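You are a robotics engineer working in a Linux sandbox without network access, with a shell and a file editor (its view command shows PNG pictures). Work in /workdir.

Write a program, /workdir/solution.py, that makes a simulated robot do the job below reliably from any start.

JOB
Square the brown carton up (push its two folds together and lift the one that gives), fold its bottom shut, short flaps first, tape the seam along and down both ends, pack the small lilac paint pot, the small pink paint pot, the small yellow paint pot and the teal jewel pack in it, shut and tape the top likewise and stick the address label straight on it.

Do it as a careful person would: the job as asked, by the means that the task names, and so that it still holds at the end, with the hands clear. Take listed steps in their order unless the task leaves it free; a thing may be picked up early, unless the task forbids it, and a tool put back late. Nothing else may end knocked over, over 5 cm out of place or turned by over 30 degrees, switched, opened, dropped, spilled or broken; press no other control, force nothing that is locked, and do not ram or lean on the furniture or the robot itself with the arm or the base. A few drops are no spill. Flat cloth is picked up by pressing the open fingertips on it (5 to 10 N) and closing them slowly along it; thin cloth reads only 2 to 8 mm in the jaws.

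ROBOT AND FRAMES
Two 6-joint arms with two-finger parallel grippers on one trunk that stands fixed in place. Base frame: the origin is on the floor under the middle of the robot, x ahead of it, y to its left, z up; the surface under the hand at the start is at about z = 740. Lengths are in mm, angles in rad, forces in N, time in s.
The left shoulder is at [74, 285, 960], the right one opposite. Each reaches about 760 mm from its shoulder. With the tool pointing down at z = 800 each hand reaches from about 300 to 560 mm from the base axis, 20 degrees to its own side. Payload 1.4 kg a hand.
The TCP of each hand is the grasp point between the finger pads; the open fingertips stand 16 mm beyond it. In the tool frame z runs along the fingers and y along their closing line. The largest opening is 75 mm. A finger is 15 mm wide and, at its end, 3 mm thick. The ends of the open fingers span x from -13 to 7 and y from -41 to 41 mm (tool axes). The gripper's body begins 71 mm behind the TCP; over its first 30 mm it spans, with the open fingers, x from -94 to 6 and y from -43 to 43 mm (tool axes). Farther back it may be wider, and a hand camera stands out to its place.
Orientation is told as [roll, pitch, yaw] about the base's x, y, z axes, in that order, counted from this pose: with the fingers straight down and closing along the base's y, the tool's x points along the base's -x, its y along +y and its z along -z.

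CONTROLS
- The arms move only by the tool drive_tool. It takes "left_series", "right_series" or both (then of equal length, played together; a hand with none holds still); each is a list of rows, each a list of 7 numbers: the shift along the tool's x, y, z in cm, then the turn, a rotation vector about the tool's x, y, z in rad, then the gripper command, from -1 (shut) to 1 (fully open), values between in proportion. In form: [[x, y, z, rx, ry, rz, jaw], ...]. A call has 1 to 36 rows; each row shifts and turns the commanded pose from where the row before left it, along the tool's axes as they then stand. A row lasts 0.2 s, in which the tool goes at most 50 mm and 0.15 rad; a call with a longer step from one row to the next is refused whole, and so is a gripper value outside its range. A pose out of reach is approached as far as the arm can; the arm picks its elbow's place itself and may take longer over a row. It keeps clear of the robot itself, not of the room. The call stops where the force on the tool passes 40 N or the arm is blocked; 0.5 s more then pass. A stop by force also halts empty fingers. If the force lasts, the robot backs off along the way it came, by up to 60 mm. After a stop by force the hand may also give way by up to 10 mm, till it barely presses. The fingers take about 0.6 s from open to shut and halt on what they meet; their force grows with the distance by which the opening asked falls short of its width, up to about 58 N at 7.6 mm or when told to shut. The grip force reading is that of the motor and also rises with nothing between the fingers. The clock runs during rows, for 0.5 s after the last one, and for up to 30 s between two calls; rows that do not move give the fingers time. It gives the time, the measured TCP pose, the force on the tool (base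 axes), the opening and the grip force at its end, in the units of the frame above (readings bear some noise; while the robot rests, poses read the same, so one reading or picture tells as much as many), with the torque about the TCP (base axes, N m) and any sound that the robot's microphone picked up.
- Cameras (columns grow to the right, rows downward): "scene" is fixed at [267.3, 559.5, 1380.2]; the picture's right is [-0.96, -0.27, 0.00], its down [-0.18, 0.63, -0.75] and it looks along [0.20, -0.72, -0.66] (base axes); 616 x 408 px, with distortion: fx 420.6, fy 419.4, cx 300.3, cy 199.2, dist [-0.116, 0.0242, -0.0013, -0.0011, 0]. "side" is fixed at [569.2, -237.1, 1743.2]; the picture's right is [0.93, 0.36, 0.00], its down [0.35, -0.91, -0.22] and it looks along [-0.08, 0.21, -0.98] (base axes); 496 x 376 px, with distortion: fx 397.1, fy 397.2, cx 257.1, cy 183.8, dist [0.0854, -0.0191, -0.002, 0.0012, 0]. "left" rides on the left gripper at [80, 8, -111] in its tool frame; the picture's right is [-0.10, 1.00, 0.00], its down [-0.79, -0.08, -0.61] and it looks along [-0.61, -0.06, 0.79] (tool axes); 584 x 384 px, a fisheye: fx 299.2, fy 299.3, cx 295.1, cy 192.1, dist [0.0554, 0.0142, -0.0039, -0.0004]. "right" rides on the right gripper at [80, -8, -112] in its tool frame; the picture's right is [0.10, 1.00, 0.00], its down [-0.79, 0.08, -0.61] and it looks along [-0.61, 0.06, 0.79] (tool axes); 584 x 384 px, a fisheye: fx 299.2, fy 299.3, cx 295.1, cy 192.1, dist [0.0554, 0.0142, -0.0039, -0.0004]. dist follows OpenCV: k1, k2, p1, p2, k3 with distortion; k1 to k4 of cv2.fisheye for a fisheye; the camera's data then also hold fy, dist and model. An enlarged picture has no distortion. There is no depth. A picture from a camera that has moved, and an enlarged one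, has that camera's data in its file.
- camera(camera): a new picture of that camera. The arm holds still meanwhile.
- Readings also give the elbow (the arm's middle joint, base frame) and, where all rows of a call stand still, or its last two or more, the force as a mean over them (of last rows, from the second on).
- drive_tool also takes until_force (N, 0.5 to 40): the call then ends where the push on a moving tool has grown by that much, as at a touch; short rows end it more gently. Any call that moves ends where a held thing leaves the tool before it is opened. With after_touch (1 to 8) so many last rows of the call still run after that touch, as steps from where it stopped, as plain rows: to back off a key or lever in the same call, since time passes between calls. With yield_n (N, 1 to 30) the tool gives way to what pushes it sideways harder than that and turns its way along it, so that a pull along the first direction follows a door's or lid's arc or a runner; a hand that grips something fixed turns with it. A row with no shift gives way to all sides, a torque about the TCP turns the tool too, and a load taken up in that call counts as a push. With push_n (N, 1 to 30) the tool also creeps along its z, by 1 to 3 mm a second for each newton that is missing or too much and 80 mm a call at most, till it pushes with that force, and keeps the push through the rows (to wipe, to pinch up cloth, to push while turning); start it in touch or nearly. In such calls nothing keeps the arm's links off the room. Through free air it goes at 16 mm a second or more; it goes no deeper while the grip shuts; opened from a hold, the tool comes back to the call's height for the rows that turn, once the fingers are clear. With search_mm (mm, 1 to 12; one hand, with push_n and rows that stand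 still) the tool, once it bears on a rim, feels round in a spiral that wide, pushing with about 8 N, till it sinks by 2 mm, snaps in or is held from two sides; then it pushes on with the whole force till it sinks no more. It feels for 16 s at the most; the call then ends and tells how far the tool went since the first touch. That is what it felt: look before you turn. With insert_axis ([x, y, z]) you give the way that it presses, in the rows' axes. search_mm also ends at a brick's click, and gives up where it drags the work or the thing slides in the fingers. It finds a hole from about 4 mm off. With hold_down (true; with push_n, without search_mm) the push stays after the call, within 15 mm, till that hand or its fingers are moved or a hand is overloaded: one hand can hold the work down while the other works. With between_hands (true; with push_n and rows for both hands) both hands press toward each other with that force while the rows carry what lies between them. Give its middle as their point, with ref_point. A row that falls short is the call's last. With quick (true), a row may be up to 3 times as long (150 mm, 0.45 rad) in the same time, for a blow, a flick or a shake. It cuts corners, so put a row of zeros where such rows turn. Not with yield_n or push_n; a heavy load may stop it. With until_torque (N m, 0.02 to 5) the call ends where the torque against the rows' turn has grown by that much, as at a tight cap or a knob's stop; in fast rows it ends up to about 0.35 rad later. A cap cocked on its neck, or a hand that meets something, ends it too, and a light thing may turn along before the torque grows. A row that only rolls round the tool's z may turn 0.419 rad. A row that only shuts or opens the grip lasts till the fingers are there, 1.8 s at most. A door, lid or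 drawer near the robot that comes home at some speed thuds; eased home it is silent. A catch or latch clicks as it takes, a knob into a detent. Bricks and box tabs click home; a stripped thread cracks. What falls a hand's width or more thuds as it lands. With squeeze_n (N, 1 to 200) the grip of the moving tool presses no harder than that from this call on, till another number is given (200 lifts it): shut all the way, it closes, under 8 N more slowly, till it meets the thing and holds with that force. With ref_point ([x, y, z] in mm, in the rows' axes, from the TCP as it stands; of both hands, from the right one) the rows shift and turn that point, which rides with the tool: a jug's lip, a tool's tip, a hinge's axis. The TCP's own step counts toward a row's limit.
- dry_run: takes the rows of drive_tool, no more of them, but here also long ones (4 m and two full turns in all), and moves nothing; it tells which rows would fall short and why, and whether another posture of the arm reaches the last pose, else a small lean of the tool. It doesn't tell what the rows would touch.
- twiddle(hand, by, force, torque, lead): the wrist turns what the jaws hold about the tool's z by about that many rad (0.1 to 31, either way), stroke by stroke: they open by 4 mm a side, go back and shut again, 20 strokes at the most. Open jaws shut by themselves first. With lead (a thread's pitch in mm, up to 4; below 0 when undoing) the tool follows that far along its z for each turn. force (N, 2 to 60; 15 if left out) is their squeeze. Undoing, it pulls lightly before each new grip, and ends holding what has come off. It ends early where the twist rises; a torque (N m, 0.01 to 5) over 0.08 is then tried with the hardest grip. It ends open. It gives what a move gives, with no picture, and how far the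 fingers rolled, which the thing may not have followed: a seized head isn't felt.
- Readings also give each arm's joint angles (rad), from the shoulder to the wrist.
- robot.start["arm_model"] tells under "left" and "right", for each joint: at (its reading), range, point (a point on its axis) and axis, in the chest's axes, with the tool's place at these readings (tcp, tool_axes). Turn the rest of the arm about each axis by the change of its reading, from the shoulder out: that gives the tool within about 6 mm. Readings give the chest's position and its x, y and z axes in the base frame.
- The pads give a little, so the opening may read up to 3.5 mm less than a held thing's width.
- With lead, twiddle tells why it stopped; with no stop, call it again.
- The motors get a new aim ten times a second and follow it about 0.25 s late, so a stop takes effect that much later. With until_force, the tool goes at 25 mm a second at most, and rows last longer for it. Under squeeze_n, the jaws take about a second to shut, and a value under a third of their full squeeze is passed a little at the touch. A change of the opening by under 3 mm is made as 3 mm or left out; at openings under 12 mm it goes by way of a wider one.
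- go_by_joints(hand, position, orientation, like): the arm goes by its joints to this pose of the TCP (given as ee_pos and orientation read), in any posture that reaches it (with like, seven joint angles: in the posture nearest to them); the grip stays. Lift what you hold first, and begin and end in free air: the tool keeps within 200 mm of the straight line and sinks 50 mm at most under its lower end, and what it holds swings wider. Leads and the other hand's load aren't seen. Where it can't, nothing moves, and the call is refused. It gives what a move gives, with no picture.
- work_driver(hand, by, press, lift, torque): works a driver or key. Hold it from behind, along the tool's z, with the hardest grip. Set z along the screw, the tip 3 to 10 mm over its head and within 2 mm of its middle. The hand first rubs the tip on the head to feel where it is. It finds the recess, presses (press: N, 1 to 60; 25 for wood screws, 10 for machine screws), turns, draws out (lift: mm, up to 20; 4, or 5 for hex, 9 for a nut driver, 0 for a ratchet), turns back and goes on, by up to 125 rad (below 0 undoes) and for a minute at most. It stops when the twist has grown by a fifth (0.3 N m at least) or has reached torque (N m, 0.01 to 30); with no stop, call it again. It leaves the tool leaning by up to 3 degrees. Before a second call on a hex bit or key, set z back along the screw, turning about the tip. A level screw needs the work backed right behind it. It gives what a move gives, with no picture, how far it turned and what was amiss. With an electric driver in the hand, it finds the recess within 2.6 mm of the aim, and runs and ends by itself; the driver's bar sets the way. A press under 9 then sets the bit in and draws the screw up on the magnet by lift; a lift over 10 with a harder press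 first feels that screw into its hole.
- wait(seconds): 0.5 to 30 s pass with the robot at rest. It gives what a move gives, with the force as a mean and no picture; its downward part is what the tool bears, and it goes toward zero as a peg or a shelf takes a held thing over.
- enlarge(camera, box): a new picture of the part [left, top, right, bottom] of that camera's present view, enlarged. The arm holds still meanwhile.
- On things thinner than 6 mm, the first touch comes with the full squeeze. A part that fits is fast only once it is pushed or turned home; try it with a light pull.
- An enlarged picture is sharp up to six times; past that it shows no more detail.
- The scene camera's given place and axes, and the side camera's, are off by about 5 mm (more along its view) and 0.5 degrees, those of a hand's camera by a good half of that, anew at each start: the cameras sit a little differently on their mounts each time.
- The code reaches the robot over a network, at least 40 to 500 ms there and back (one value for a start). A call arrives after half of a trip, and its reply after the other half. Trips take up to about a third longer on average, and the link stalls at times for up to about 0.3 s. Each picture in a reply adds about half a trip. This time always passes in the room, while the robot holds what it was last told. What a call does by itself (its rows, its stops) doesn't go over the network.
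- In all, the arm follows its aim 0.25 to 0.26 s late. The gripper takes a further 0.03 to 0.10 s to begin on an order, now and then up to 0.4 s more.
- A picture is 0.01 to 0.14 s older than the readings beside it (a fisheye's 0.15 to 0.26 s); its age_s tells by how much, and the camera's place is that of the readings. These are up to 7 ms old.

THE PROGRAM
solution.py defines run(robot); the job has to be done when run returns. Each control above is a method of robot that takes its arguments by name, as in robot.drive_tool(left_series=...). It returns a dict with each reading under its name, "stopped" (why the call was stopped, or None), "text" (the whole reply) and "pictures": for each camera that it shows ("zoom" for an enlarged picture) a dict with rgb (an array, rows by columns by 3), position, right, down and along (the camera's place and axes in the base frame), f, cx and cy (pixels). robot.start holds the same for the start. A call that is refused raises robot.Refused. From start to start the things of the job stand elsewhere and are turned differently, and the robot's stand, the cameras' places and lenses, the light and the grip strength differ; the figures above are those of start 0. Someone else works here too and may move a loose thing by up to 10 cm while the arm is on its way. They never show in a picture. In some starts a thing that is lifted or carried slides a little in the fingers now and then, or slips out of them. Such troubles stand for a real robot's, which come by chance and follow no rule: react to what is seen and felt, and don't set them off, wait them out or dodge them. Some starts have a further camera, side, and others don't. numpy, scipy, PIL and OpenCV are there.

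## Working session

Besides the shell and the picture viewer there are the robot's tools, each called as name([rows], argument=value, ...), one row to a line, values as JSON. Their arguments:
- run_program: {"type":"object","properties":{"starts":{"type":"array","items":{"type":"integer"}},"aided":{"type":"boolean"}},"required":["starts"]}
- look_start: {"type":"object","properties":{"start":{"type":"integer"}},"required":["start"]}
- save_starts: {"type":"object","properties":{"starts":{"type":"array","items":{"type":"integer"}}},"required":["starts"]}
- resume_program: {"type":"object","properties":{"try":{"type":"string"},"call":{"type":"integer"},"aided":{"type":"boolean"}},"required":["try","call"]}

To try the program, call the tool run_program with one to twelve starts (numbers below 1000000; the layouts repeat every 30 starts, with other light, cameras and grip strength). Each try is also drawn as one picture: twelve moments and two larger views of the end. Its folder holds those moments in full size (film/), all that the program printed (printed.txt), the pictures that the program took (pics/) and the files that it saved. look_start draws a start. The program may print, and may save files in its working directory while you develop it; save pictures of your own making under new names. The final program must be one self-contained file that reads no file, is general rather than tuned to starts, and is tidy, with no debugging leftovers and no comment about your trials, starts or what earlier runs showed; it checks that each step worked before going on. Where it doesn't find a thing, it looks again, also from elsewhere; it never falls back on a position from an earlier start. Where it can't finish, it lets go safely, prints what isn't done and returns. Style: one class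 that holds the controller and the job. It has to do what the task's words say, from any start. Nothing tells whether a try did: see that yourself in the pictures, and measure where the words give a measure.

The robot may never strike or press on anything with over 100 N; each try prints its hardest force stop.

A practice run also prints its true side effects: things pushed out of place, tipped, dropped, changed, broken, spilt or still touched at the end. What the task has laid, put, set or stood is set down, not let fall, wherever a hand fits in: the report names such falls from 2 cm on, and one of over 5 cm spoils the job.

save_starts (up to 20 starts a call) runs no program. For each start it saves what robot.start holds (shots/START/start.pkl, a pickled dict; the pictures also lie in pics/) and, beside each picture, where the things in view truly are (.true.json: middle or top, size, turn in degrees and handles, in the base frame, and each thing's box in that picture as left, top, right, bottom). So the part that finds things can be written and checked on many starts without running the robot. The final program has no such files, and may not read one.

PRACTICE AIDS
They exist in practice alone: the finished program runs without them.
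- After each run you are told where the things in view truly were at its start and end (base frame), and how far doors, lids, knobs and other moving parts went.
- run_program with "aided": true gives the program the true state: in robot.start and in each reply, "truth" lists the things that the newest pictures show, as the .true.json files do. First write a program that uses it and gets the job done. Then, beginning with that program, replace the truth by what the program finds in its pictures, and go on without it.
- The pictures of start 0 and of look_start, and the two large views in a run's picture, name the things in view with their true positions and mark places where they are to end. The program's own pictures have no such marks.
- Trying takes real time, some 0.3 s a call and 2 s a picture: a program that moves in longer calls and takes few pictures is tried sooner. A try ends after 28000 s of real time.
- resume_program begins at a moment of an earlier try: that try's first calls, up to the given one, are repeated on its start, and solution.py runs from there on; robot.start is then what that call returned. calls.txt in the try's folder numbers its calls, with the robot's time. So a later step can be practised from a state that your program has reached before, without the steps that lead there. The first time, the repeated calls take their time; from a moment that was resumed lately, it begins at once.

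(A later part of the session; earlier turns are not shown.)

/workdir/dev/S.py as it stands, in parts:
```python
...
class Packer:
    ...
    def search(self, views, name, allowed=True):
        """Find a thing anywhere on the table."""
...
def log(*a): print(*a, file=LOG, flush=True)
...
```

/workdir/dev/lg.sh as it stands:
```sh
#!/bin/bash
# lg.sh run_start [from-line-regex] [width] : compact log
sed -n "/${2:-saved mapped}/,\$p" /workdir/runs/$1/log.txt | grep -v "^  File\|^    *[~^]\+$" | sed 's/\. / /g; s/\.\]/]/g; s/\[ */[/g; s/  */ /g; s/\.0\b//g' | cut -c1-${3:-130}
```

View /workdir/runs/112_start100/film.png

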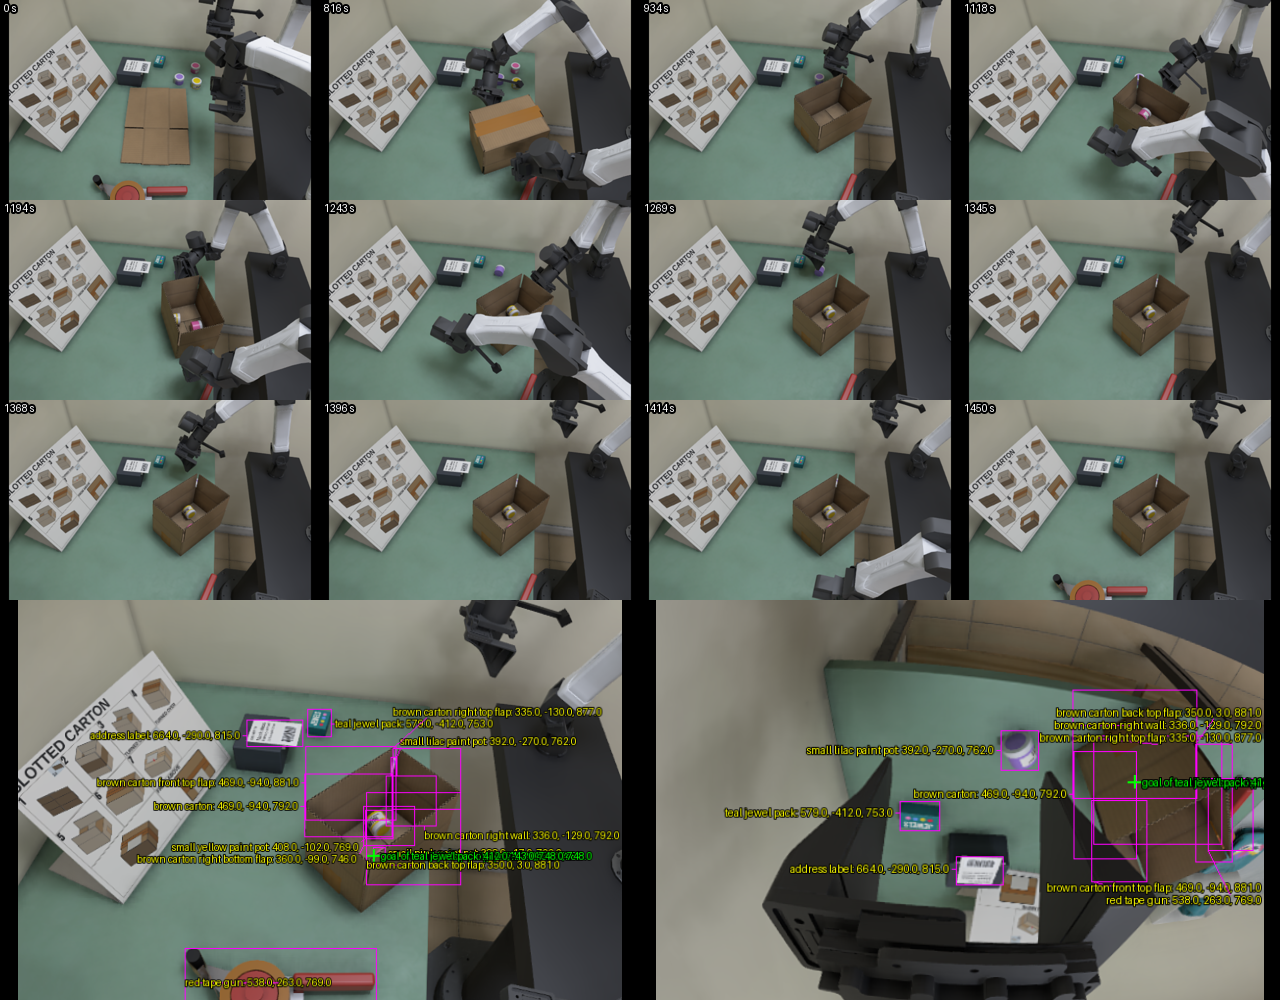

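```bash
cd /workdir; dev/lg.sh 112_start100 '#441 t914' 150 | grep -v " T: " | sed -n 1,100p; ls runs/112_start100/views | awk -F_ '$1>=441 && $1<=670' | tr '\n' ' '
```

```text
#441 t914 >> choose_station carton (380 -58 35°) 0 100
 station (407 -53 40°) stay
#441 t914 >> put_in yellow pot 1
#441 t914 >>> take yellow pot
#447 saw yellow pot (388 -278 -8°) m0.85 err [-0 0.8] 
#452 saw yellow pot (387 -277 -8°) m0.86 err [-0.5 1.9] 
#453 leg 1 r err [1 22 -5] F [0 -1 2] w64 
#456 leg 2 r err [-10 0 -12] F [1 -1 0] w64 
#459 leg 3 r err [3 12 -7] F [-1 -1 -3] w39 
#459 t950 >>> convey yellow pot
#462 t956 >>> lower_into yellow pot
#467 saw carton (406 -52 41°) [843 87 0 0 -1 -0] m0.67 err [3 2.8] -0.1°
#468 leg 1 r err [-9 16 -5] F [6 2 -1] w39 
#472 leg 2 r err [-9 4 -1] F [1 1 5] w39 
#480 saw carton (412 -45 38°) [843 87 1 -0 -1 -2] m0.69 err [2.8 2.3] -0.7°
#485 saw carton (411 -43 39°) [843 87 1 0 -2 -3] m0.72 err [2.2 4.1] 0.4°
#486 leg 1 r err [-9 15 -5] F [6 4 -2] w39 
#490 leg 2 r err [-8 4 4] F [0 1 2] w39 
#494 leg 3 r err [2 14 -2] F [5 3 2] w56 
 inside yellow [47 43 770]
== saved put at call 499 t 1007
#499 t1007 >> choose_station carton (380 -58 35°) 0 70
 station (411 -43 39°) stay
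#499 t1007 >> put_in pink pot -1
#499 t1007 >>> take pink pot
#503 saw pink pot (399 -382 0°) m0.90 err [0.1 1.1] 
#507 saw pink pot (399 -380 0°) m0.92 err [-0.2 3.1] 
#508 leg 1 r err [4 22 -5] F [-1 0 4] w63 
#511 leg 2 r err [-13 6 -13] F [0 -1 7] w63 
#514 leg 3 r err [5 14 -9] F [1 0 -3] w40 
#514 t1035 >>> convey pink pot
#517 t1043 >>> lower_into pink pot
#522 saw carton (421 -37 38°) [843 87 1 -2 -2 -2] m0.67 err [2.5 1.4] -1.4°
#527 saw carton (420 -37 38°) [843 87 1 -3 -1 -2] m0.69 err [2.5 0.8] -1.4°
#528 leg 1 r err [-10 17 -9] F [6 6 -1] w40 
 now pink [54 -13 806] yellow [47 43 770]
#532 leg 2 r err [-5 1 6] F [0 1 2] w40 
 now pink [46 -31 782] yellow [47 42 770]
#536 leg 3 r err [1 14 -1] F [3 3 2] w56 
 now pink [43 -33 770] yellow [44 43 770]
 inside yellow [44 43 770] pink [43 -33 770]
#541 t1072 >> choose_station carton (380 -58 52°) 0 70
 station (405 -58 52°) 
#541 t1072 >> bring (405 -58 52°)
#547 saw carton (426 -27 217°) [843 88 -8 -1 0 -3] m0.61 err [1.2 1 ] 0.8°
#553 saw carton (425 -26 217°) [843 88 -8 -1 -0 -3] m0.60 err [0.5 1.8] 1.3°
#554 leg 1 l err [-2 1 0] F [-3 3 2] w0 r err [-3 21 -6] F [8 -0 -2] w0 
#557 leg 2 l err [-0 5 -2] F [-8 11 5] w0 r err [2 8 1] F [9 -6 -0] w0 
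#559 leg 3 l err [10 3 -2] F [-4 4 -0] w0 r err [-16 16 -1] F [2 -4 -2] w0 
#561 leg 4 l err [4 1 1] F [-6 0 1] w0 r err [-11 16 -3] F [3 2 -3] w0 
#566 saw carton (413 -34 148°) [843 86 -4 -5 -3 -2] m0.61 err [4.9 -1.2] -1.4°
#566 t1117 >>> relocate lilac pot 0
#566 t1117 >>>> take lilac pot 0
#572 saw lilac pot (467 -291 -1°) m0.77 err [-1.3 0.6] 
#577 saw lilac pot (467 -289 -1°) m0.79 err [-1 2.9] 
#578 leg 1 r err [1 24 -3] F [1 -0 2] w63 
#581 leg 2 r err [-13 1 -13] F [0 -1 7] w63 
#584 leg 3 r err [2 12 -10] F [-2 0 -4] w38 
#584 t1153 >>>> set_down
#584 t1153 >>>>> convey lilac pot
#587 leg 1 r err [3 15 -7] F [1 -0 1] w38 
#589 leg 2 r err [-1 14 -1] F [-1 1 7] w38 
#591 leg 3 r err [7 12 -11] F [0 0 -1] w56 
#597 saw carton (415 -34 150°) [843 88 0 1 2 -2] m0.63 err [1.8 -2.6] -1°
#598 leg 1 l err [0 2 -1] F [-2 2 1] w0 r err [-3 23 -9] F [7 -2 -2] w0 
#601 leg 2 l err [-2 -0 1] F [-10 7 3] w0 r err [5 16 5] F [12 -4 -1] w0 
#603 leg 3 l err [-5 5 -2] F [-8 5 2] w0 r err [6 12 6] F [5 -6 -2] w0 
#605 leg 4 l err [-2 2 -3] F [2 -2 -2] w0 r err [10 22 13] F [-1 0 0] w0 
#610 saw carton (414 -35 112°) [843 88 1 -0 -0 -4] m0.64 err [3.7 -1.6] -0.6°
#616 saw carton (410 -36 113°) [843 87 -2 -6 0 -0] m0.61 err [0.4 -2.5] -0.1°
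#617 leg 1 l err [-3 1 -2] F [-3 2 2] w0 r err [-1 20 -5] F [10 -0 -1] w0 
#620 leg 2 l err [1 7 -3] F [-7 10 5] w0 r err [1 8 -0] F [10 -8 0] w0 
#622 leg 3 l err [8 -1 0] F [-4 4 0] w0 r err [-16 20 0] F [1 -3 -1] w0 
#624 leg 4 l err [3 2 4] F [-9 1 1] w0 r err [-12 17 -4] F [3 1 -3] w0 
#629 saw carton (397 -50 46°) [843 87 -2 -4 1 -2] m0.55 err [-1.2 -2.9] 0.1°
#635 saw carton (397 -47 47°) [843 89 -3 -1 -0 -3] m0.69 err [-1 -0.3] 0.5°
#636 leg 1 l err [-6 1 -7] F [8 -2 -1] w0 r err [-2 16 -4] F [-2 -3 2] w0 
#639 leg 2 l err [8 4 -2] F [11 3 -2] w0 r err [-1 14 -4] F [-8 -8 3] w0 
#641 leg 3 l err [8 6 -2] F [10 3 -0] w0 r err [-6 19 -4] F [-9 -4 2] w0 
#643 leg 4 l err [3 2 4] F [-7 0 2] w0 r err [1 20 -3] F [3 1 -3] w0 
#648 saw carton (410 -48 48°) [843 86 -1 -4 1 -1] m0.63 err [-2 -4.9] -0.8°
#648 t1252 >> choose_station carton (380 -58 52°) 0 100
 station (410 -48 48°) stay
#648 t1252 >> put_in lilac pot 1
#648 t1252 >>> take lilac pot
#654 saw lilac pot (471 -341 -10°) m0.55 err [-1.5 8.4] 
#659 t1269 >>>> inspect lilac pot
#665 saw lilac pot (473 -343 -10°) m0.50 err [-0.4 5.6] 
#666 saw lilac pot (473 -343 -10°) m0.50 err [-0.4 5.6] 
#667 leg 1 r err [7 24 -1] F [-0 -0 3] w63 
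#670 leg 2 r err [-8 10 -14] F [0 -0 2] w63 
#674 leg 0 r err [6 10 -8] F [-1 1 -2] w64 
!! TROUBLE pack the goods Trouble('the lilac pot is not to be seen') [('pack', 2451), ('_put', 2774), ('put_in', 2427), ('take', 1500), ('locate', 127
#695 t1328 > withdraw
#697 t1335 > pack
#697 t1335 >> choose_station carton (380 -58 52°) 0 70
 station (410 -48 48°) stay
#697 t1335 >> put_in lilac pot 1
#697 t1335 >>> take lilac pot
!! TROUBLE pack the goods Trouble('the lilac pot is not to be seen') [('pack', 2451), ('_put', 2774), ('put_in', 2427), ('take', 1500), ('locate', 127
441_right.pkl 444_scene.pkl 445_side.pkl 446_left.pkl 447_right.pkl 449_scene.pkl 450_side.pkl 451_left.pkl 452_right.pkl 464_scene.pkl 465_side.pkl 466_left.pkl 467_right.pkl 477_scene.pkl 478_side.pkl 479_left.pkl 480_right.pkl 482_scene.pkl 483_side.pkl 484_left.pkl 485_right.pkl 496_scene.pkl 497_side.pkl 498_left.pkl 499_right.pkl 501_scene.pkl 502_side.pkl 503_right.pkl 505_scene.pkl 506_side.pkl 507_right.pkl 519_scene.pkl 520_side.pkl 521_left.pkl 522_right.pkl 524_scene.pkl 525_side.pkl 526_left.pkl 527_right.pkl 538_scene.pkl 539_side.pkl 540_left.pkl 541_right.pkl 544_scene.pkl 545_side.pkl 546_left.pkl 547_right.pkl 550_scene.pkl 551_side.pkl 552_left.pkl 553_right.pkl 563_scene.pkl 564_side.pkl 565_left.pkl 566_right.pkl 569_scene.pkl 570_side.pkl 571_left.pkl 572_right.pkl 574_scene.pkl 575_side.pkl 576_left.pkl 577_right.pkl 594_scene.pkl 595_side.pkl 596_left.pkl 597_right.pkl 607_scene.pkl 608_side.pkl 609_left.pkl 610_right.pkl 613_scene.pkl 614_side.pkl 615_left.pkl 616_right.pkl 626_scene.pkl 627_side.pkl 628_left.pkl 629_right.pkl 632_scene.pkl 633_side.pkl 634_left.pkl 635_right.pkl 645_scene.pkl 646_side.pkl 647_left.pkl 648_right.pkl 651_scene.pkl 652_side.pkl 653_left.pkl 654_right.pkl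 656_scene.pkl 657_side.pkl 658_left.pkl 659_right.pkl 662_scene.pkl 663_side.pkl 664_left.pkl 665_right.pkl 
```

```bash
cd /workdir; sed -n '180,190p' runs/112_start100/calls.txt; dev/lg.sh 112_start100 '#1[67][0-9] ' 150 | grep -v " T: " | sed -n 1,40p; echo; sed -n '226,232p' runs/112_start99/calls.txt;  sed -n '443,452p' runs/112_start108/calls.txt; grep -h "leg 1" runs/112_start100/log.txt | grep -o "^#[0-9]*\|r err \[[^]]*\]" | paste -sd' ' | sed 's/\. / /g; s/  */ /g; s/r err//g'
```

```text
180 436.4 s camera
181 437.1 s camera
182 437.8 s camera
183 441.5 s drive_tool
184 448.6 s drive_tool
185 455.3 s drive_tool
186 455.8 s camera
187 456.5 s camera
188 457.2 s camera
189 458.0 s camera
190 459.9 s drive_tool
#163 saw carton (404 4 86°) [917 92 -0 93 -0 91] m0.85 err [1.1 -5.6] 0.2°
== saved fold_shorts at call 163 t 403.6
#163 t404 >> fold_longs 50
#163 t404 >>> choose_station carton (400 2 28°) 50 70
 station (425 27 28°) 
#163 t404 >>> bring (425 27 28°)
#169 saw carton (404 7 86°) [917 94 1 97 -1 91] m0.79 err [1.3 -2.8] -0.1°
#170 leg 1 l err [-8 1 -5] F [-1 2 3] w0 r err [-4 -0 -1] F [1 -0 2] w0 
#173 leg 2 l err [2 1 2] F [-3 7 3] w0 r err [4 -0 1] F [-5 -7 2] w0 
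#175 leg 3 l err [4 0 2] F [-3 2 2] w0 r err [-3 7 1] F [-6 -7 1] w0 
#177 leg 4 l err [0 3 -0] F [-8 -0 1] w0 r err [0 -2 -1] F [3 1 -0] w0 
#182 saw carton (422 29 37°) [917 92 2 94 -1 85] m0.86 err [-1.2 -2.6] -0.3°
#183 note: None right hand out of reach, approached as far as the arm can: row 9 (row 9: the arm would meet the robot's body; short by 8 mm and 0.017 
#189 saw carton (420 28 37°) [917 93 -1 94 -2 85] m0.81 err [-3.1 -4.1] 0.4°
#190 leg 1 l err [-6 1 -2] F [-2 3 1] w0 r err [-7 22 -5] F [8 1 -1] w0 
#193 leg 2 l err [2 4 1] F [-7 9 3] w0 r err [3 6 -1] F [11 -5 -1] w0 
#195 leg 3 l err [3 5 -1] F [-9 7 3] w0 r err [1 7 -2] F [8 -4 -0] w0 
#197 leg 4 l err [-3 2 -1] F [3 -2 -1] w0 r err [-0 24 5] F [-8 0 0] w0 
#202 saw carton (425 33 30°) [917 93 -2 94 -1 85] m0.88 err [-3.6 -1.9] -0.3°
#202 t470 >>> choose_station carton (400 2 28°) 50 100
 station (425 33 30°) stay
#206 saw carton (425 33 29°) [917 92 -2 94 1 86] m0.95 err [-3.8 -2 ] -0.6°
#207 leg 1 l err [-3 2 -5] F [1 -1 3] w0 r err [-5 18 2] F [2 -1 2] w0 
#211 leg 2 l err [0 1 4] F [-0 -0 9] w0 r err [-14 17 3] F [-4 -4 11] w0 
#213 leg 3 l err [-0 -0 4] F [-1 1 6] w0 r err [3 17 4] F [-0 -4 5] w0 
#215 leg 4 l err [0 0 3] F [3 -2 0] w0 r err [-0 18 7] F [-6 -2 -1] w0 
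#216 t507 >>> inspect carton
#222 saw carton (419 54 25°) [917 91 50 93 40 76] m0.86 err [-2.9 -2.3] 0.3°
== saved fold_longs at call 222 t 514.5
#222 t514 >> tape
#222 t514 >>> ready_gun
#222 t514 >>>> choose_station carton (400 2 28°) 0 70
 station (425 27 28°) 
#222 t514 >>>> bring (425 27 28°)
#228 saw carton (419 52 26°) [917 92 51 93 45 79] m0.85 err [-3.3 -3.7] 1.5°
#229 leg 1 l err [-4 1 -1] F [-3 2 1] w0 r err [-2 22 8] F [1 -1 2] w0 
#232 leg 2 l err [4 7 -0] F [-8 10 4] w0 r err [-6 4 -8] F [8 -7 2] w0 
#234 leg 3 l err [-3 0 -1] F [-7 7 3] w0 r err [12 12 0] F [-3 -6 -1] w0 
#236 leg 4 l err [1 -1 3] F [3 -1 -2] w0 r err [1 23 6] F [-7 -0 1] w0 
#241 saw carton (432 36 35°) [917 92 49 93 44 78] m0.87 err [0.9 -1.3] -0.4°

226 397.4 s camera
227 397.5 s camera
228 400.7 s drive_tool
229 401.5 s go_by_joints
230 408.4 s drive_tool
231 414.6 s drive_tool
232 414.7 s camera
443 864.7 s camera
444 868.1 s drive_tool
445 869.2 s go_by_joints
446 870.3 s drive_tool
447 871.4 s go_by_joints
448 872.4 s drive_tool
449 873.5 s go_by_joints
450 875.0 s drive_tool
451 878.5 s drive_tool
452 883.4 s drive_tool
#37  [-3 2 -4.] #53  [-2 -0 4.] #76  [-2 -0 4.] #106  [-1 -2 1.] #132  [ -2 1 -11.] #151  [-3 -1 -1.] #170  [-4 -0 -1.] #190  [-7 22 -5.] #207  [-5 18 2.] #229  [-2 22 8.] #248  [-6 22 -4.] #267 #298 #314  [-9 19 8.] #380  [-5 21 -3.] #399  [-5 20 -0.] #429  [-2 25 7.] #453  [ 1 22 -5.] #468  [-9 16 -5.] #486  [-9 15 -5.] #508  [ 4 22 -5.] #528  [-10 17 -9.] #554  [-3 21 -6.] #578  [ 1 24 -3.] #587  [ 3 15 -7.] #598  [-3 23 -9.] #617  [-1 20 -5.] #636  [-2 16 -4.] #667  [ 7 24 -1.] #752
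```

```bash
cd /workdir; dev/lg.sh 112_start112 'saved fold_longs' 150 | grep -E "roll|grip|tape_seam|!!|note|saw carton|leg 2 r" | sed -n 1,125p
```

```text
#345 grip [-199.3 35.3 761.5] turned [0 5.8 -0.8] centre err [3.2 1.1 0.8]
#345 t581 >>> tape_seam 0 6
#349 saw carton (396 4 26°) [917 93 49 91 50 93] m0.88 err [-5.4 -0.5] 0.5°
#353 leg 2 r err [-8 1 0] F [-1 -0 17] w0 
#358 roll [-143 -50 18] at [-146 4 -54] lean 18 
#361 roll [-126 -50 9 6.5] at [-124 -3 -48] lean 8 rip 
#362 roll [-126 -26 13 6.5] at [-122 3 -34] lean 12 rip TRUE y 1.9 z -36 roll -0.4 seamerr 1.5 yaw -0
#364 roll [-126 -20 16 6.5] at [-122 3 -28] lean 15 
#365 roll [-126 -15 18 6.5] at [-122 0 -23] lean 17 
#366 roll [-126 -10 20 6.5] at [-122 -1 -16] lean 18 rip 
#367 roll [-107 16 14 0.5] at [-100 -6 17] lean 13 
#368 roll [-50 12 12 0.5 12 ] at [-53 -2 11] lean 12 rip, rip TRUE y -0.2 z 9 roll -0.4 seamerr 1.3 yaw -0
#371 roll [-8 12 22 0.5 12 ] at [-6 0 11] lean 21 rip 
#372 roll [34 12 36 0.5 12 ] at [38 1 10] lean 34 rip, rip 
#373 roll [76 12 46 0.5 12 ] at [79 -1 10] lean 44 rip, rip TRUE y -3.3 z 6 roll -0.6 seamerr -2.4 yaw -0
#376 roll [92 12 46 0.5 9 ] at [92 2 10] lean 44 rip 
#377 roll [96 12 46 0.5 9 ] at [95 2 10] lean 44 
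#378 roll [100 12 46 0.5 9 ] at [99 0 10] lean 44 
#379 roll [135 -13 58] at [135 -1 -10] lean 56 
#382 roll [125 -13 58 -6.5] at [110 -2 -17] lean 61 rip 
#383 roll [135 -20 58] at [136 1 -16] lean 56 
#386 roll [125 -20 58 -6.5] at [109 1 -27] lean 62 
#387 roll [135 -27 58] at [135 0 -20] lean 57 
#388 roll [135 -27 58 1.1 0.8] at [141 1 -27] lean 56 
#391 roll [125 -27 58 -6.5] at [105 -1 -35] lean 62 rip 
#392 roll [125 -52 58 -6.5] at [105 -1 -41] lean 61 
#393 roll [125 -56 58 -6.5] at [105 -1 -41] lean 61 
#394 roll [125 -60 58 -6.5] at [105 -0 -46] lean 61 
#395 note: None heard: snap
!! tape pass failed: the tape does not stick down the far wall
#403 grip [-199.2 36.9 761 ] turned [0.1 5.2 -1.1] centre err [3 -0.3 2.1]
#403 t689 >>> tape_seam -4 6
#407 saw carton (385 -8 24°) [917 91 89 76 88 84] m0.83 err [-3.1 -0.6] 0.3°
#411 leg 2 r err [-8 0 0] F [-2 -0 17] w0 
#416 roll [-143 -50 18] at [-146 8 -58] lean 18 
#419 roll [-126 -50 9 6.5] at [-124 -3 -53] lean 8 
#420 roll [-126 -26 13 6.5] at [-116 -1 -31] lean 11 rip TRUE y 15.3 z -33 roll -3.1 seamerr 5.4 yaw -2.7
#422 roll [-126 -20 16 6.5] at [-115 0 -26] lean 14 
#423 roll [-126 -15 18 6.5] at [-115 -0 -21] lean 16 
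#424 roll [-126 -10 20 6.5] at [-115 -0 -15] lean 18 
#425 roll [-126 -5 20 6.5] at [-115 -0 -13] lean 18 
#426 roll [-126 0 20 6.5] at [-115 -1 -9] lean 18 
#427 roll [-107 16 14 0.5] at [-101 -3 16] lean 13 
#428 roll [-50 12 12 0.5 12 ] at [-96 4 11] lean 19 TRUE y 23 z 8 roll -6.8 seamerr 6.1 yaw -2.7
#430 note: None heard: snap
!! tape pass failed: the tape does not stick all along
#438 grip [-197.5 36.2 758.1] turned [0.1 3 -1.9] centre err [2.6 0.1 3.6]
#438 t746 >>> tape_seam 5 7
#442 saw carton (395 -9 28°) [917 92 87 87 86 85] m0.87 err [-3.5 0.1] 0.3°
#446 leg 2 r err [-12 0 0] F [-2 -1 17] w0 
#451 roll [-143 -50 18] at [-145 10 -60] lean 18 
#454 roll [-126 -50 9 7] at [-119 -3 -52] lean 8 
#455 roll [-126 -26 13 7] at [-111 -0 -31] lean 10 TRUE y 27.4 z -35 roll -6.9 seamerr 13.4 yaw -2.5
!! tape pass failed: the tape does not take
#475 saw carton (409 -7 31°) [917 92 83 84 82 85] m0.88 err [-3.8 -0.6] 0.1°
#488 saw carton (404 2 20°) [917 93 84 82 86 85] m0.83 err [-1.5 -1.2] 1.7°
#505 grip [-199.8 34.9 764 ] turned [0 6.2 -0.6] centre err [3.4 0.3 0.7]
#505 t851 >>> tape_seam -9 7
#509 saw carton (402 4 19°) [917 92 83 81 85 83] m0.88 err [-3.4 0.6] 0.7°
#513 leg 2 r err [-8 -0 -1] F [-0 1 18] w0 
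#518 roll [-143 -50 18] at [-149 7 -59] lean 19 
#521 roll [-126 -50 9 7] at [-117 -7 -44] lean 7 rip 
#522 roll [-126 -26 13 7] at [-114 -0 -29] lean 11 rip TRUE y 7.9 z -32 roll 1.3 seamerr 1.6 yaw -3.7
#524 roll [-126 -20 16 7] at [-114 1 -23] lean 14 
#525 roll [-126 -15 18 7] at [-113 -1 -16] lean 16 rip 
#526 roll [-107 16 14 0.5] at [-99 -1 18] lean 13 
#527 roll [-50 12 12 0.5 12 ] at [-65 0 11] lean 14 rip, rip TRUE y 15 z 9 roll -2.8 seamerr 3.7 yaw -4.7
#530 roll [-8 12 22 0.5 12 ] at [-11 2 11] lean 21 rip, rip 
#531 roll [34 12 36 0.5 12 ] at [36 0 10] lean 34 rip, rip 
#532 roll [76 12 46 0.5 12 ] at [77 0 10] lean 44 rip TRUE y -1.9 z 6 roll -6.4 seamerr -0.2 yaw -4.7
#535 roll [92 12 46 0.5 9 ] at [94 2 10] lean 44 rip 
#536 roll [96 12 46 0.5 9 ] at [96 1 10] lean 44 
#537 roll [100 12 46 0.5 9 ] at [101 1 10] lean 44 
#538 roll [135 -13 58] at [137 -1 -8] lean 56 
#541 roll [125 -13 58 -7] at [134 -6 -20] lean 58 
#542 roll [125 -35 58 -7] at [134 -5 -28] lean 58 TRUE y -15.6 z -37 roll -2.4 seamerr -3.1 yaw -4.7
#544 roll [125 -52 58 -7] at [133 -4 -35] lean 57 
#545 roll [125 -56 58 -7] at [133 -3 -37] lean 57 
#546 roll [125 -60 58 -7] at [133 -2 -42] lean 57 snap, rip 
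#547 roll [125 -64 58 -7] at [132 -1 -45] lean 57 
!! tape pass failed: the tape does not stick down the far wall
#554 note: None heard: snap
#556 grip [-200.7 34.5 767.8] turned [0 7.9 -0.2] centre err [3.3 -2.4 -0.5]
#556 t946 >>> tape_seam 10 7
#560 saw carton (412 -1 24°) [917 92 88 81 89 85] m0.85 err [-3.6 0.3] 0.2°
#564 leg 2 r err [-6 -0 0] F [-1 -0 17] w0 
#569 roll [-143 -50 18] at [-146 3 -53] lean 18 
#572 roll [-126 -50 9 7] at [-118 -4 -45] lean 7 rip 
#573 roll [-126 -26 13 7] at [-117 3 -30] lean 11 TRUE y 23.4 z -32 roll 3.3 seamerr 19 yaw -2.2
#575 roll [-126 -20 16 7] at [-116 3 -26] lean 14 
#576 roll [-126 -15 18 7] at [-116 -0 -21] lean 16 
#577 roll [-126 -10 20 7] at [-116 -0 -14] lean 18 
#578 roll [-126 -5 20 7] at [-116 -0 -12] lean 18 
#579 roll [-126 0 20 7] at [-116 -1 -7] lean 18 
#580 roll [-107 16 14 0.5] at [-100 -3 18] lean 13 
#581 roll [-50 12 12 0.5 12 ] at [-60 -1 11] lean 13 TRUE y 23.6 z 9 roll 0.2 seamerr 19 yaw -2.2
#583 note: None heard: snap
!! tape pass failed: the tape does not stick all along
!! TROUBLE shut and tape the bottom Trouble('the tape does not stick') [('close', 2321), ('tape', 2311)]
#603 saw carton (421 -6 28°) [917 92 91 84 89 88] m0.83 err [-3.6 -0.3] 0.8°
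#613 saw carton (420 -6 26°) [917 92 83 85 88 86] m0.81 err [-5.3 0.5] -0.5°
#626 saw carton (401 4 20°) [917 93 89 83 88 86] m0.81 err [-1.3 -2.3] 2°
#643 grip [-200.7 34.5 765 ] turned [0 5.3 -0.4] centre err [1.9 -2 0.2]
#643 t1077 >>> tape_seam 0 6
#647 saw carton (398 6 18°) [917 92 89 81 87 82] m0.83 err [-4 0.1] 0.2°
#651 leg 2 r err [-3 0 -1] F [-0 1 17] w0 
#656 roll [-143 -50 18] at [-148 7 -58] lean 19 
#659 roll [-126 -50 9 6.5] at [-116 -9 -42] lean 7 rip 
#660 roll [-126 -26 13 6.5] at [-114 -1 -28] lean 11 rip TRUE y 18.8 z -30 roll 0.1 seamerr 9.8 yaw -3.3
#662 roll [-126 -20 16 6.5] at [-114 -0 -22] lean 14 
#663 roll [-126 -15 18 6.5] at [-114 -0 -18] lean 16 
#664 roll [-126 -10 20 6.5] at [-113 0 -13] lean 18 
#665 roll [-126 -5 20 6.5] at [-114 -0 -11] lean 18 
#666 roll [-107 16 14 0.5] at [-100 -1 17] lean 12 
#667 note: None heard: snap
#667 roll [-50 12 12 0.5 12 ] at [-126 63 -61] lean 26 snap TRUE y 84.6 z -70 roll -27.7 seamerr 11.1 yaw -3.3
!! tape pass failed: the tape does not stick all along
#677 grip [-200.2 35.5 763.6] turned [0.1 4.9 -1 ] centre err [2.1 -1.3 0.8]
#677 t1133 >>> tape_seam -4 6
#681 saw carton (414 1 22°) [917 92 58 86 55 90] m0.87 err [-4.8 0.1] 0.1°
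#685 leg 2 r err [-8 -0 -1] F [-0 1 17] w0 
#690 roll [-143 -50 18] at [-147 6 -59] lean 19 
#693 roll [-126 -50 9 6.5] at [-121 -7 -45] lean 8 rip 
#694 roll [-126 -26 13 6.5] at [-108 -2 -26] lean 10 rip TRUE y 15.9 z -28 roll -0.1 seamerr 6.8 yaw -4.2
#696 roll [-126 -20 16 6.5] at [-108 0 -21] lean 13 
```

```bash
cd /workdir; dev/lg.sh 112_start102 'saved pack goods' 150 | grep -E "roll|grip|tape_seam|!!|note|leg 2 r" | sed -n 1,200p | awk '/grip/{p=1} p' | sed 's/ 6.5\]/]/; s/seamerr/se/; s/lean /L/' | head -75; echo; dev/lg.sh 112_start108 'saved fold_longs' 150 | grep -E "roll|grip|tape_seam|!!|note|leg 2 r" | sed 's/ 6.5\]/]/; s/seamerr/se/; s/lean /L/' | head -32
```

```text
#957 grip [-191.8 34.2 754.9] turned [0.1 -3.9 -0.7] centre err [-1.5 -1.8 2.2]
#957 t1700 >>> tape_seam 0 6
#965 leg 2 r err [-12 0 -1] F [-3 -3 18] w0 
#970 roll [-143 -50 18] at [-151 7 -55] L19 
#973 roll [-126 -50 9] at [-127 -8 -47] L9 rip 
#974 roll [-126 -26 13] at [-120 -2 -28] L12 TRUE y 10.1 z -34 roll -11.5 se -1.2 yaw 1.8
#976 roll [-126 -20 16] at [-120 -1 -22] L15 
#977 roll [-126 -15 18] at [-120 -0 -16] L17 
#978 roll [-126 -10 20] at [-120 -0 -12] L19 
#979 roll [-126 -5 20] at [-120 -0 -10] L19 
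#980 roll [-107 16 14 0.5] at [-101 -4 19] L13 
#981 roll [-50 12 12 0.5 12 ] at [-57 -2 13] L12 TRUE y 18.9 z 7 roll -13.9 se -1 yaw 1.8
#983 note: None heard: snap
!! tape pass failed: the tape does not stick all along
#991 grip [-189.8 38.3 748.2] turned [0.1 -4.4 -1.9] centre err [-2.8 3.2 4.3]
#991 t1761 >>> tape_seam -4 6
#999 leg 2 r err [-11 3 -1] F [-2 -0 17] w0 
#1004 roll [-143 -50 18] at [-150 7 -55] L19 
#1007 roll [-126 -50 9] at [-127 -8 -47] L9 rip 
#1008 roll [-126 -26 13] at [-126 -1 -29] L13 rip TRUE y 8.4 z -36 roll -14.2 se -4.7 yaw 0.5
#1010 roll [-126 -20 16] at [-126 1 -23] L16 
#1011 roll [-126 -15 18] at [-126 0 -17] L18 rip 
#1012 roll [-107 16 14 0.5] at [-100 -4 18] L13 
#1013 roll [-50 12 12 0.5 12 ] at [-51 -5 14] L11 rip, rip TRUE y 10.4 z 7 roll -14.6 se -4.5 yaw 0.5
#1016 roll [-8 12 22 0.5 12 ] at [-4 -2 14] L20 rip 
#1017 roll [34 12 36 0.5 12 ] at [32 -1 14] L35 rip, rip 
#1018 roll [76 12 46 0.5 12 ] at [80 -1 14] L44 rip, rip TRUE y 11.5 z 4 roll -14.7 se -8.4 yaw 0.5
#1021 roll [92 12 46 0.5 9 ] at [92 -1 13] L44 
#1022 roll [96 12 46 0.5 9 ] at [95 -1 14] L45 rip 
#1023 roll [100 12 46 0.5 9 ] at [99 0 14] L45 
#1024 roll [135 -13 58] at [133 2 -8] L56 
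#1027 roll [125 -13 58 -6.5] at [127 4 -20] L58 
#1028 roll [125 -35 58 -6.5] at [125 2 -23] L58 TRUE y 17.4 z -31 roll -14.8 se -8.7 yaw 0.5
#1030 roll [125 -52 58 -6.5] at [125 -1 -37] L57 
#1031 roll [125 -56 58 -6.5] at [125 -1 -38] L57 
#1032 roll [125 -60 58 -6.5] at [125 -1 -39] L57 
#1033 roll [125 -64 58 -6.5] at [126 -0 -46] L58 
!! tape pass failed: the tape does not stick down the far wall
#1040 note: None heard: snap
#1042 grip [-190.5 37.5 747.6] turned [0.1 -4.9 -2 ] centre err [-3.5 1.7 4.5]
#1042 t1863 >>> tape_seam 5 7
#1050 leg 2 r err [-9 0 -1] F [-2 1 17] w0 
#1055 roll [-143 -50 18] at [-151 6 -55] L19 
#1058 roll [-126 -50 9 7] at [-128 -8 -48] L9 
#1059 roll [-126 -26 13 7] at [-120 -1 -29] L12 TRUE y 17 z -36 roll -15.5 se 3.9 yaw 1.7
!! tape pass failed: the tape does not take
#1109 grip [-193.7 34.2 764.5] turned [0.1 4 -0.9] centre err [-0.9 -4.3 1.8]
#1109 t1981 >>> tape_seam -9 7
#1117 leg 2 r err [-6 1 -1] F [-0 1 16] w0 
#1122 roll [-143 -50 18] at [-150 8 -58] L18 
#1125 roll [-126 -50 9 7] at [-127 -5 -48] L9 rip 
#1126 roll [-126 -26 13 7] at [-125 -3 -27] L12 rip TRUE y -12.6 z -31 roll 0.1 se -8.1 yaw 1.4
#1128 roll [-126 -20 16 7] at [-125 -1 -24] L15 
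#1129 roll [-126 -15 18 7] at [-125 -0 -16] L17 rip 
#1130 roll [-107 16 14 0.5] at [-105 -4 18] L13 
#1131 roll [-50 12 12 0.5 12 ] at [-56 -3 13] L12 rip, rip TRUE y -8.6 z 9 roll 0.2 se -8.1 yaw 1.4
#1134 roll [-8 12 22 0.5 12 ] at [-8 -1 13] L20 rip 
#1135 roll [34 12 36 0.5 12 ] at [37 -2 13] L34 rip, rip 
#1136 roll [76 12 46 0.5 12 ] at [77 -1 13] L44 rip TRUE y -7.3 z 6 roll 1.3 se -12 yaw 1.4
#1139 roll [92 12 46 0.5 9 ] at [90 1 13] L44 
#1140 roll [96 12 46 0.5 9 ] at [95 2 13] L44 rip 
#1141 roll [100 12 46 0.5 9 ] at [98 1 13] L44 
#1142 roll [135 -13 58] at [132 1 -8] L57 
#1145 roll [125 -13 58 -7] at [123 2 -14] L59 rip 
#1146 roll [125 -35 58 -7] at [123 0 -19] L59 rip TRUE y -2.8 z -26 roll 1.5 se -11.8 yaw 1.4
#1148 roll [125 -52 58 -7] at [123 -2 -37] L59 
#1149 roll [125 -56 58 -7] at [122 -3 -39] L59 rip 
#1150 roll [125 -60 58 -7] at [122 -2 -43] L59 
#1151 roll [132 -57 25 -7] at [127 -1 -48] L26 snap, rip, snap 
#1178 leg 2 r err [2 -0 6] F [-4 -3 2] w30 
#1201 leg 2 r err [1 -1 1] F [3 3 -2] w14 

#355 grip [-195.5 32.2 753.5] turned [-0 4 0] centre err [-0.9 1.4 4.4]
#355 t693 >>> tape_seam 0 6
#363 leg 2 r err [-7 1 0] F [-3 -1 18] w0 
#368 roll [-143 -50 18] at [-145 8 -57] L19 
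#371 roll [-126 -50 9] at [-124 -4 -50] L9 
#372 roll [-126 -26 13] at [-122 0 -31] L12 rip TRUE y 4.4 z -39 roll -2.9 se -0.6 yaw -1.4
#374 roll [-126 -20 16] at [-121 0 -24] L15 
#375 roll [-126 -15 18] at [-121 -0 -19] L17 
#376 roll [-126 -10 20] at [-121 -1 -13] L19 rip 
#377 roll [-107 16 14 0.5] at [-98 -4 19] L13 
#378 roll [-50 12 12 0.5 12 ] at [-44 -2 15] L11 rip, rip TRUE y 1.5 z 9 roll -2 se -0.5 yaw -1.4
#381 roll [-8 12 22 0.5 12 ] at [-0 -3 15] L20 rip 
#382 roll [34 12 36 0.5 12 ] at [39 -1 14] L34 rip, rip 
#383 roll [76 12 46 0.5 12 ] at [83 0 13] L44 rip TRUE y 0.3 z 6 roll -3.8 se -3.4 yaw -1.4
#386 roll [92 12 46 0.5 9 ] at [95 2 13] L44 
#387 roll [96 12 46 0.5 9 ] at [99 1 13] L44 rip 
#388 roll [135 -13 58] at [138 2 -8] L57 
#391 roll [125 -13 58 -6.5] at [112 -4 -24] L62 rip 
#392 roll [135 -20 58] at [138 3 -13] L57 
#395 roll [125 -20 58 -6.5] at [115 1 -32] L60 
#396 roll [135 -27 58] at [141 1 -23] L56 
#399 roll [125 -27 58 -6.5] at [114 2 -39] L62 rip 
#400 roll [125 -52 58 -6.5] at [114 1 -44] L61 
#401 note: None heard: snap
!! tape pass failed: the tape does not stick down the far wall
#444 note: None left hand out of reach, approached as far as the arm can: row 10 (row 10: the arm would meet the other arm; short by 11 mm and 0.052 r
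#446 note: None left hand out of reach, approached as far as the arm can: row 1 (row 1: the arm would meet the other arm; short by 23 mm and 0.087 rad
#448 note: None left hand out of reach, approached as far as the arm can: row 1 (row 1: the arm would meet the other arm; short by 23 mm and 0.087 rad
!! TROUBLE shut and tape the bottom HeldUp('the left arm is held up on its way') [('tape', 2301), ('ready_gun', 2134), ('fetch_gun', 2095), ('grasp_gu
#511 grip [-198.2 32.3 763 ] turned [-0 8.7 0.2] centre err [0.6 -3.1 2.2]
#511 t967 >>> tape_seam 0 6
#519 leg 2 r err [-7 2 -0] F [0 1 16] w0 
```

```bash
cd /workdir; python3 - <<'E'
import re,glob
for f in sorted(glob.glob('runs/*_start*/log.txt')):
    if int(f[5:8])<100: continue
    L=open(f).read(); out=[]
    for blk in re.split(r'(?=#\d+   grip )',L)[1:]:
        g=re.match(r'#(\d+)   grip \[(.*?)\] turned \[(.*?)\]',blk); blk=blk.split('lay_gun')[0]
        r=re.findall(r'roll (\[.*?\]) at \[(.*?)\].*?TRUE y (\S+) z (\S+) roll (\S+)',blk)
        if not r: continue
        far=re.search(r'roll \[ *125\. +-13\. .*? at \[ *(\S+)',blk)
        ok='!! tape' not in blk
        out.append('%s t%+.0f z%.0f R%+.0f x%s/%s y%s%s'%(g.group(1),float(g.group(3).split()[1]),float(g.group(2).split()[2])-765,float(r[0][4]),r[0][1].split()[0].rstrip('.'),far.group(1).rstrip('.') if far else '-','/'.join('%.0f'%float(x[2]) for x in r[:4]),'' if ok else ' X'))
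    if out: print(f[5:-8].replace('start',''),' | '.join(out))
E
```

```text
100_20 310 t+3 z-6 R-3 x-124/123 y5/3/9/12 | 1019 t+5 z-5 R+0 x-123/121 y-3/3/6/11
100_22 305 t+5 z-3 R-1 x-122/124 y1/-3/3/2 | 754 t+6 z-1 R+3 x-121/121 y-5/-2/3/1
100_23 351 t+5 z-7 R-0 x-124/123 y1/-3/0/3 | 902 t+2 z-6 R+0 x-122/123 y-0/-3/4/2
100_25 377 t+5 z-4 R-1 x-125/125 y-2/-4/4/5 | 831 t+4 z-5 R-2 x-124/125 y-0/-2/7/12
100_27 417 t+10 z7 R+5 x-124/123 y-5/-10/-3/-1 | 876 t+6 z-1 R+2 x-123/122 y-0/3/2/7
100_28 357 t+14 z10 R+49 x-108/- y-113 X | 384 t+12 z11 R+48 x-104/- y-114 X | 534 t+6 z-9 R+0 x-122/120 y-12/-14/-11 X | 594 t+6 z-9 R+0 x-121/120 y9/13/14/12 | 1132 t+4 z-9 R-0 x-123/124 y0/-1/3/0
100_39 337 t+5 z-1 R-1 x-125/123 y3/-0/4/6 | 830 t+5 z-1 R+2 x-124/122 y-5/-1/2/4
100_42 397 t+6 z2 R+1 x-126/123 y-1/-3/1/7
100_44 308 t+3 z6 R+2 x-127/126 y2/1/3/4 | 813 t+6 z3 R+3 x-124/122 y-6/6/2/9
100_48 308 t+6 z-3 R+0 x-125/122 y-2/-2/-2/2 | 823 t-2 z-8 R-11 x-124/- y21 X | 850 t+6 z-6 R+0 x-125/123 y-4/-4/-8/-4
103_64 376 t+4 z-6 R-2 x-124/125 y5/5/0/2
103_67 266 t+4 z-12 R-8 x-123/- y12 X | 294 t+4 z-9 R-8 x-124/- y15 X | 396 t+1 z-5 R-2 x-123/- y17 X | 424 t-1 z-6 R-3 x-124/- y6 X | 498 t+6 z-6 R-3 x-121/- y24 X | 565 t+6 z-9 R+3 x-121/119 y-2/-2/-6 | 1109 t+7 z-2 R+4 x-121/119 y-13/-7/-5
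103_71 301 t+7 z-4 R+0 x-127/127 y-1/-3/-3/-3 | 794 t+5 z-9 R-0 x-127/125 y-4/-3/0/3
103_77 307 t+5 z-6 R-2 x-123/123 y0/-3/-3/-0 | 883 t+6 z-3 R+3 x-122/124 y-7/-1/-3/3
103_79 333 t+5 z-5 R-0 x-124/124 y-2/-0/-1/5 | 781 t+5 z-2 R+5 x-121/122 y-9/-4/-4/1
103_81 305 t+6 z-1 R+2 x-125/124 y-2/4/2/-2 | 805 t+4 z8 R+44 x-103/- y-115 X | 860 t-0 z0 R+1 x-124/124 y-3/-3/-8/-8
103_84 285 t+6 z-8 R-0 x-123/124 y-4/-8/-7/-6 | 742 t+6 z-5 R+2 x-124/124 y-13/-3/-6/-2
103_93 332 t+5 z-7 R-2 x-123/124 y1/-3/-1/-5 | 799 t+6 z-6 R+2 x-123/123 y-7/-5/-4/-3
105_67 263 t+5 z-12 R-10 x-129/- y17 X
106_67 263 t+4 z-11 R+2 x-123/- y-9
107_67 290 t+3 z-1 R-1 x-128/- y6
112_100 309 t+6 z-5 R+2 x-118/129 y-5/-3/0/-7
112_102 424 t+5 z3 R-1 x-124/108 y10/13/5 | 957 t-4 z-10 R-12 x-120/- y10/19 X | 991 t-4 z-17 R-14 x-126/127 y8/10/12/17 X | 1042 t-5 z-17 R-16 x-120/- y17 X | 1109 t+4 z-0 R+0 x-125/123 y-13/-9/-7/-3
112_104 311 t+5 z-1 R+1 x-124/130 y-3/-0/-1/-8 | 799 t+5 z-1 R+5 x-120/124 y-9/-6/-6/-4
112_108 355 t+4 z-12 R-3 x-122/112 y4/2/0 X | 511 t+9 z-2 R+6 x-118/117 y2/6/-2 | 1038 t+3 z-2 R+3 x-122/123 y-6/-3/-2/-1
112_110 316 t-5 z4 R-13 x-121/124 y11/9/12/8 | 771 t+4 z-6 R+0 x-123/124 y-2/1/1/2
112_112 345 t+6 z-4 R-0 x-122/110 y2/-0/-3 X | 403 t+5 z-4 R-3 x-116/- y15/23 X | 438 t+3 z-7 R-7 x-111/- y27 X | 505 t+6 z-1 R+1 x-114/134 y8/15/-2/-16 X | 556 t+8 z3 R+3 x-117/- y23/24 X | 643 t+5 z0 R+0 x-114/- y19/85 X | 677 t+5 z-1 R-0 x-108/- y16/88 X | 751 t+6 z0 R+0 x-116/- y20/24 X | 785 t+3 z-5 R-7 x-115/113 y12/8/1 | 1259 t+3 z-6 R-4 x-123/121 y6/5/6/2
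112_113 293 t+3 z-12 R-4 x-124/113 y3/-0/5 | 776 t+5 z-6 R+2 x-124/124 y-1/2/-1/-4
112_99 310 t+5 z-3 R-2 x-124/120 y4/-0/3/6 | 767 t+5 z-5 R+0 x-124/122 y-2/-1/2/3
```

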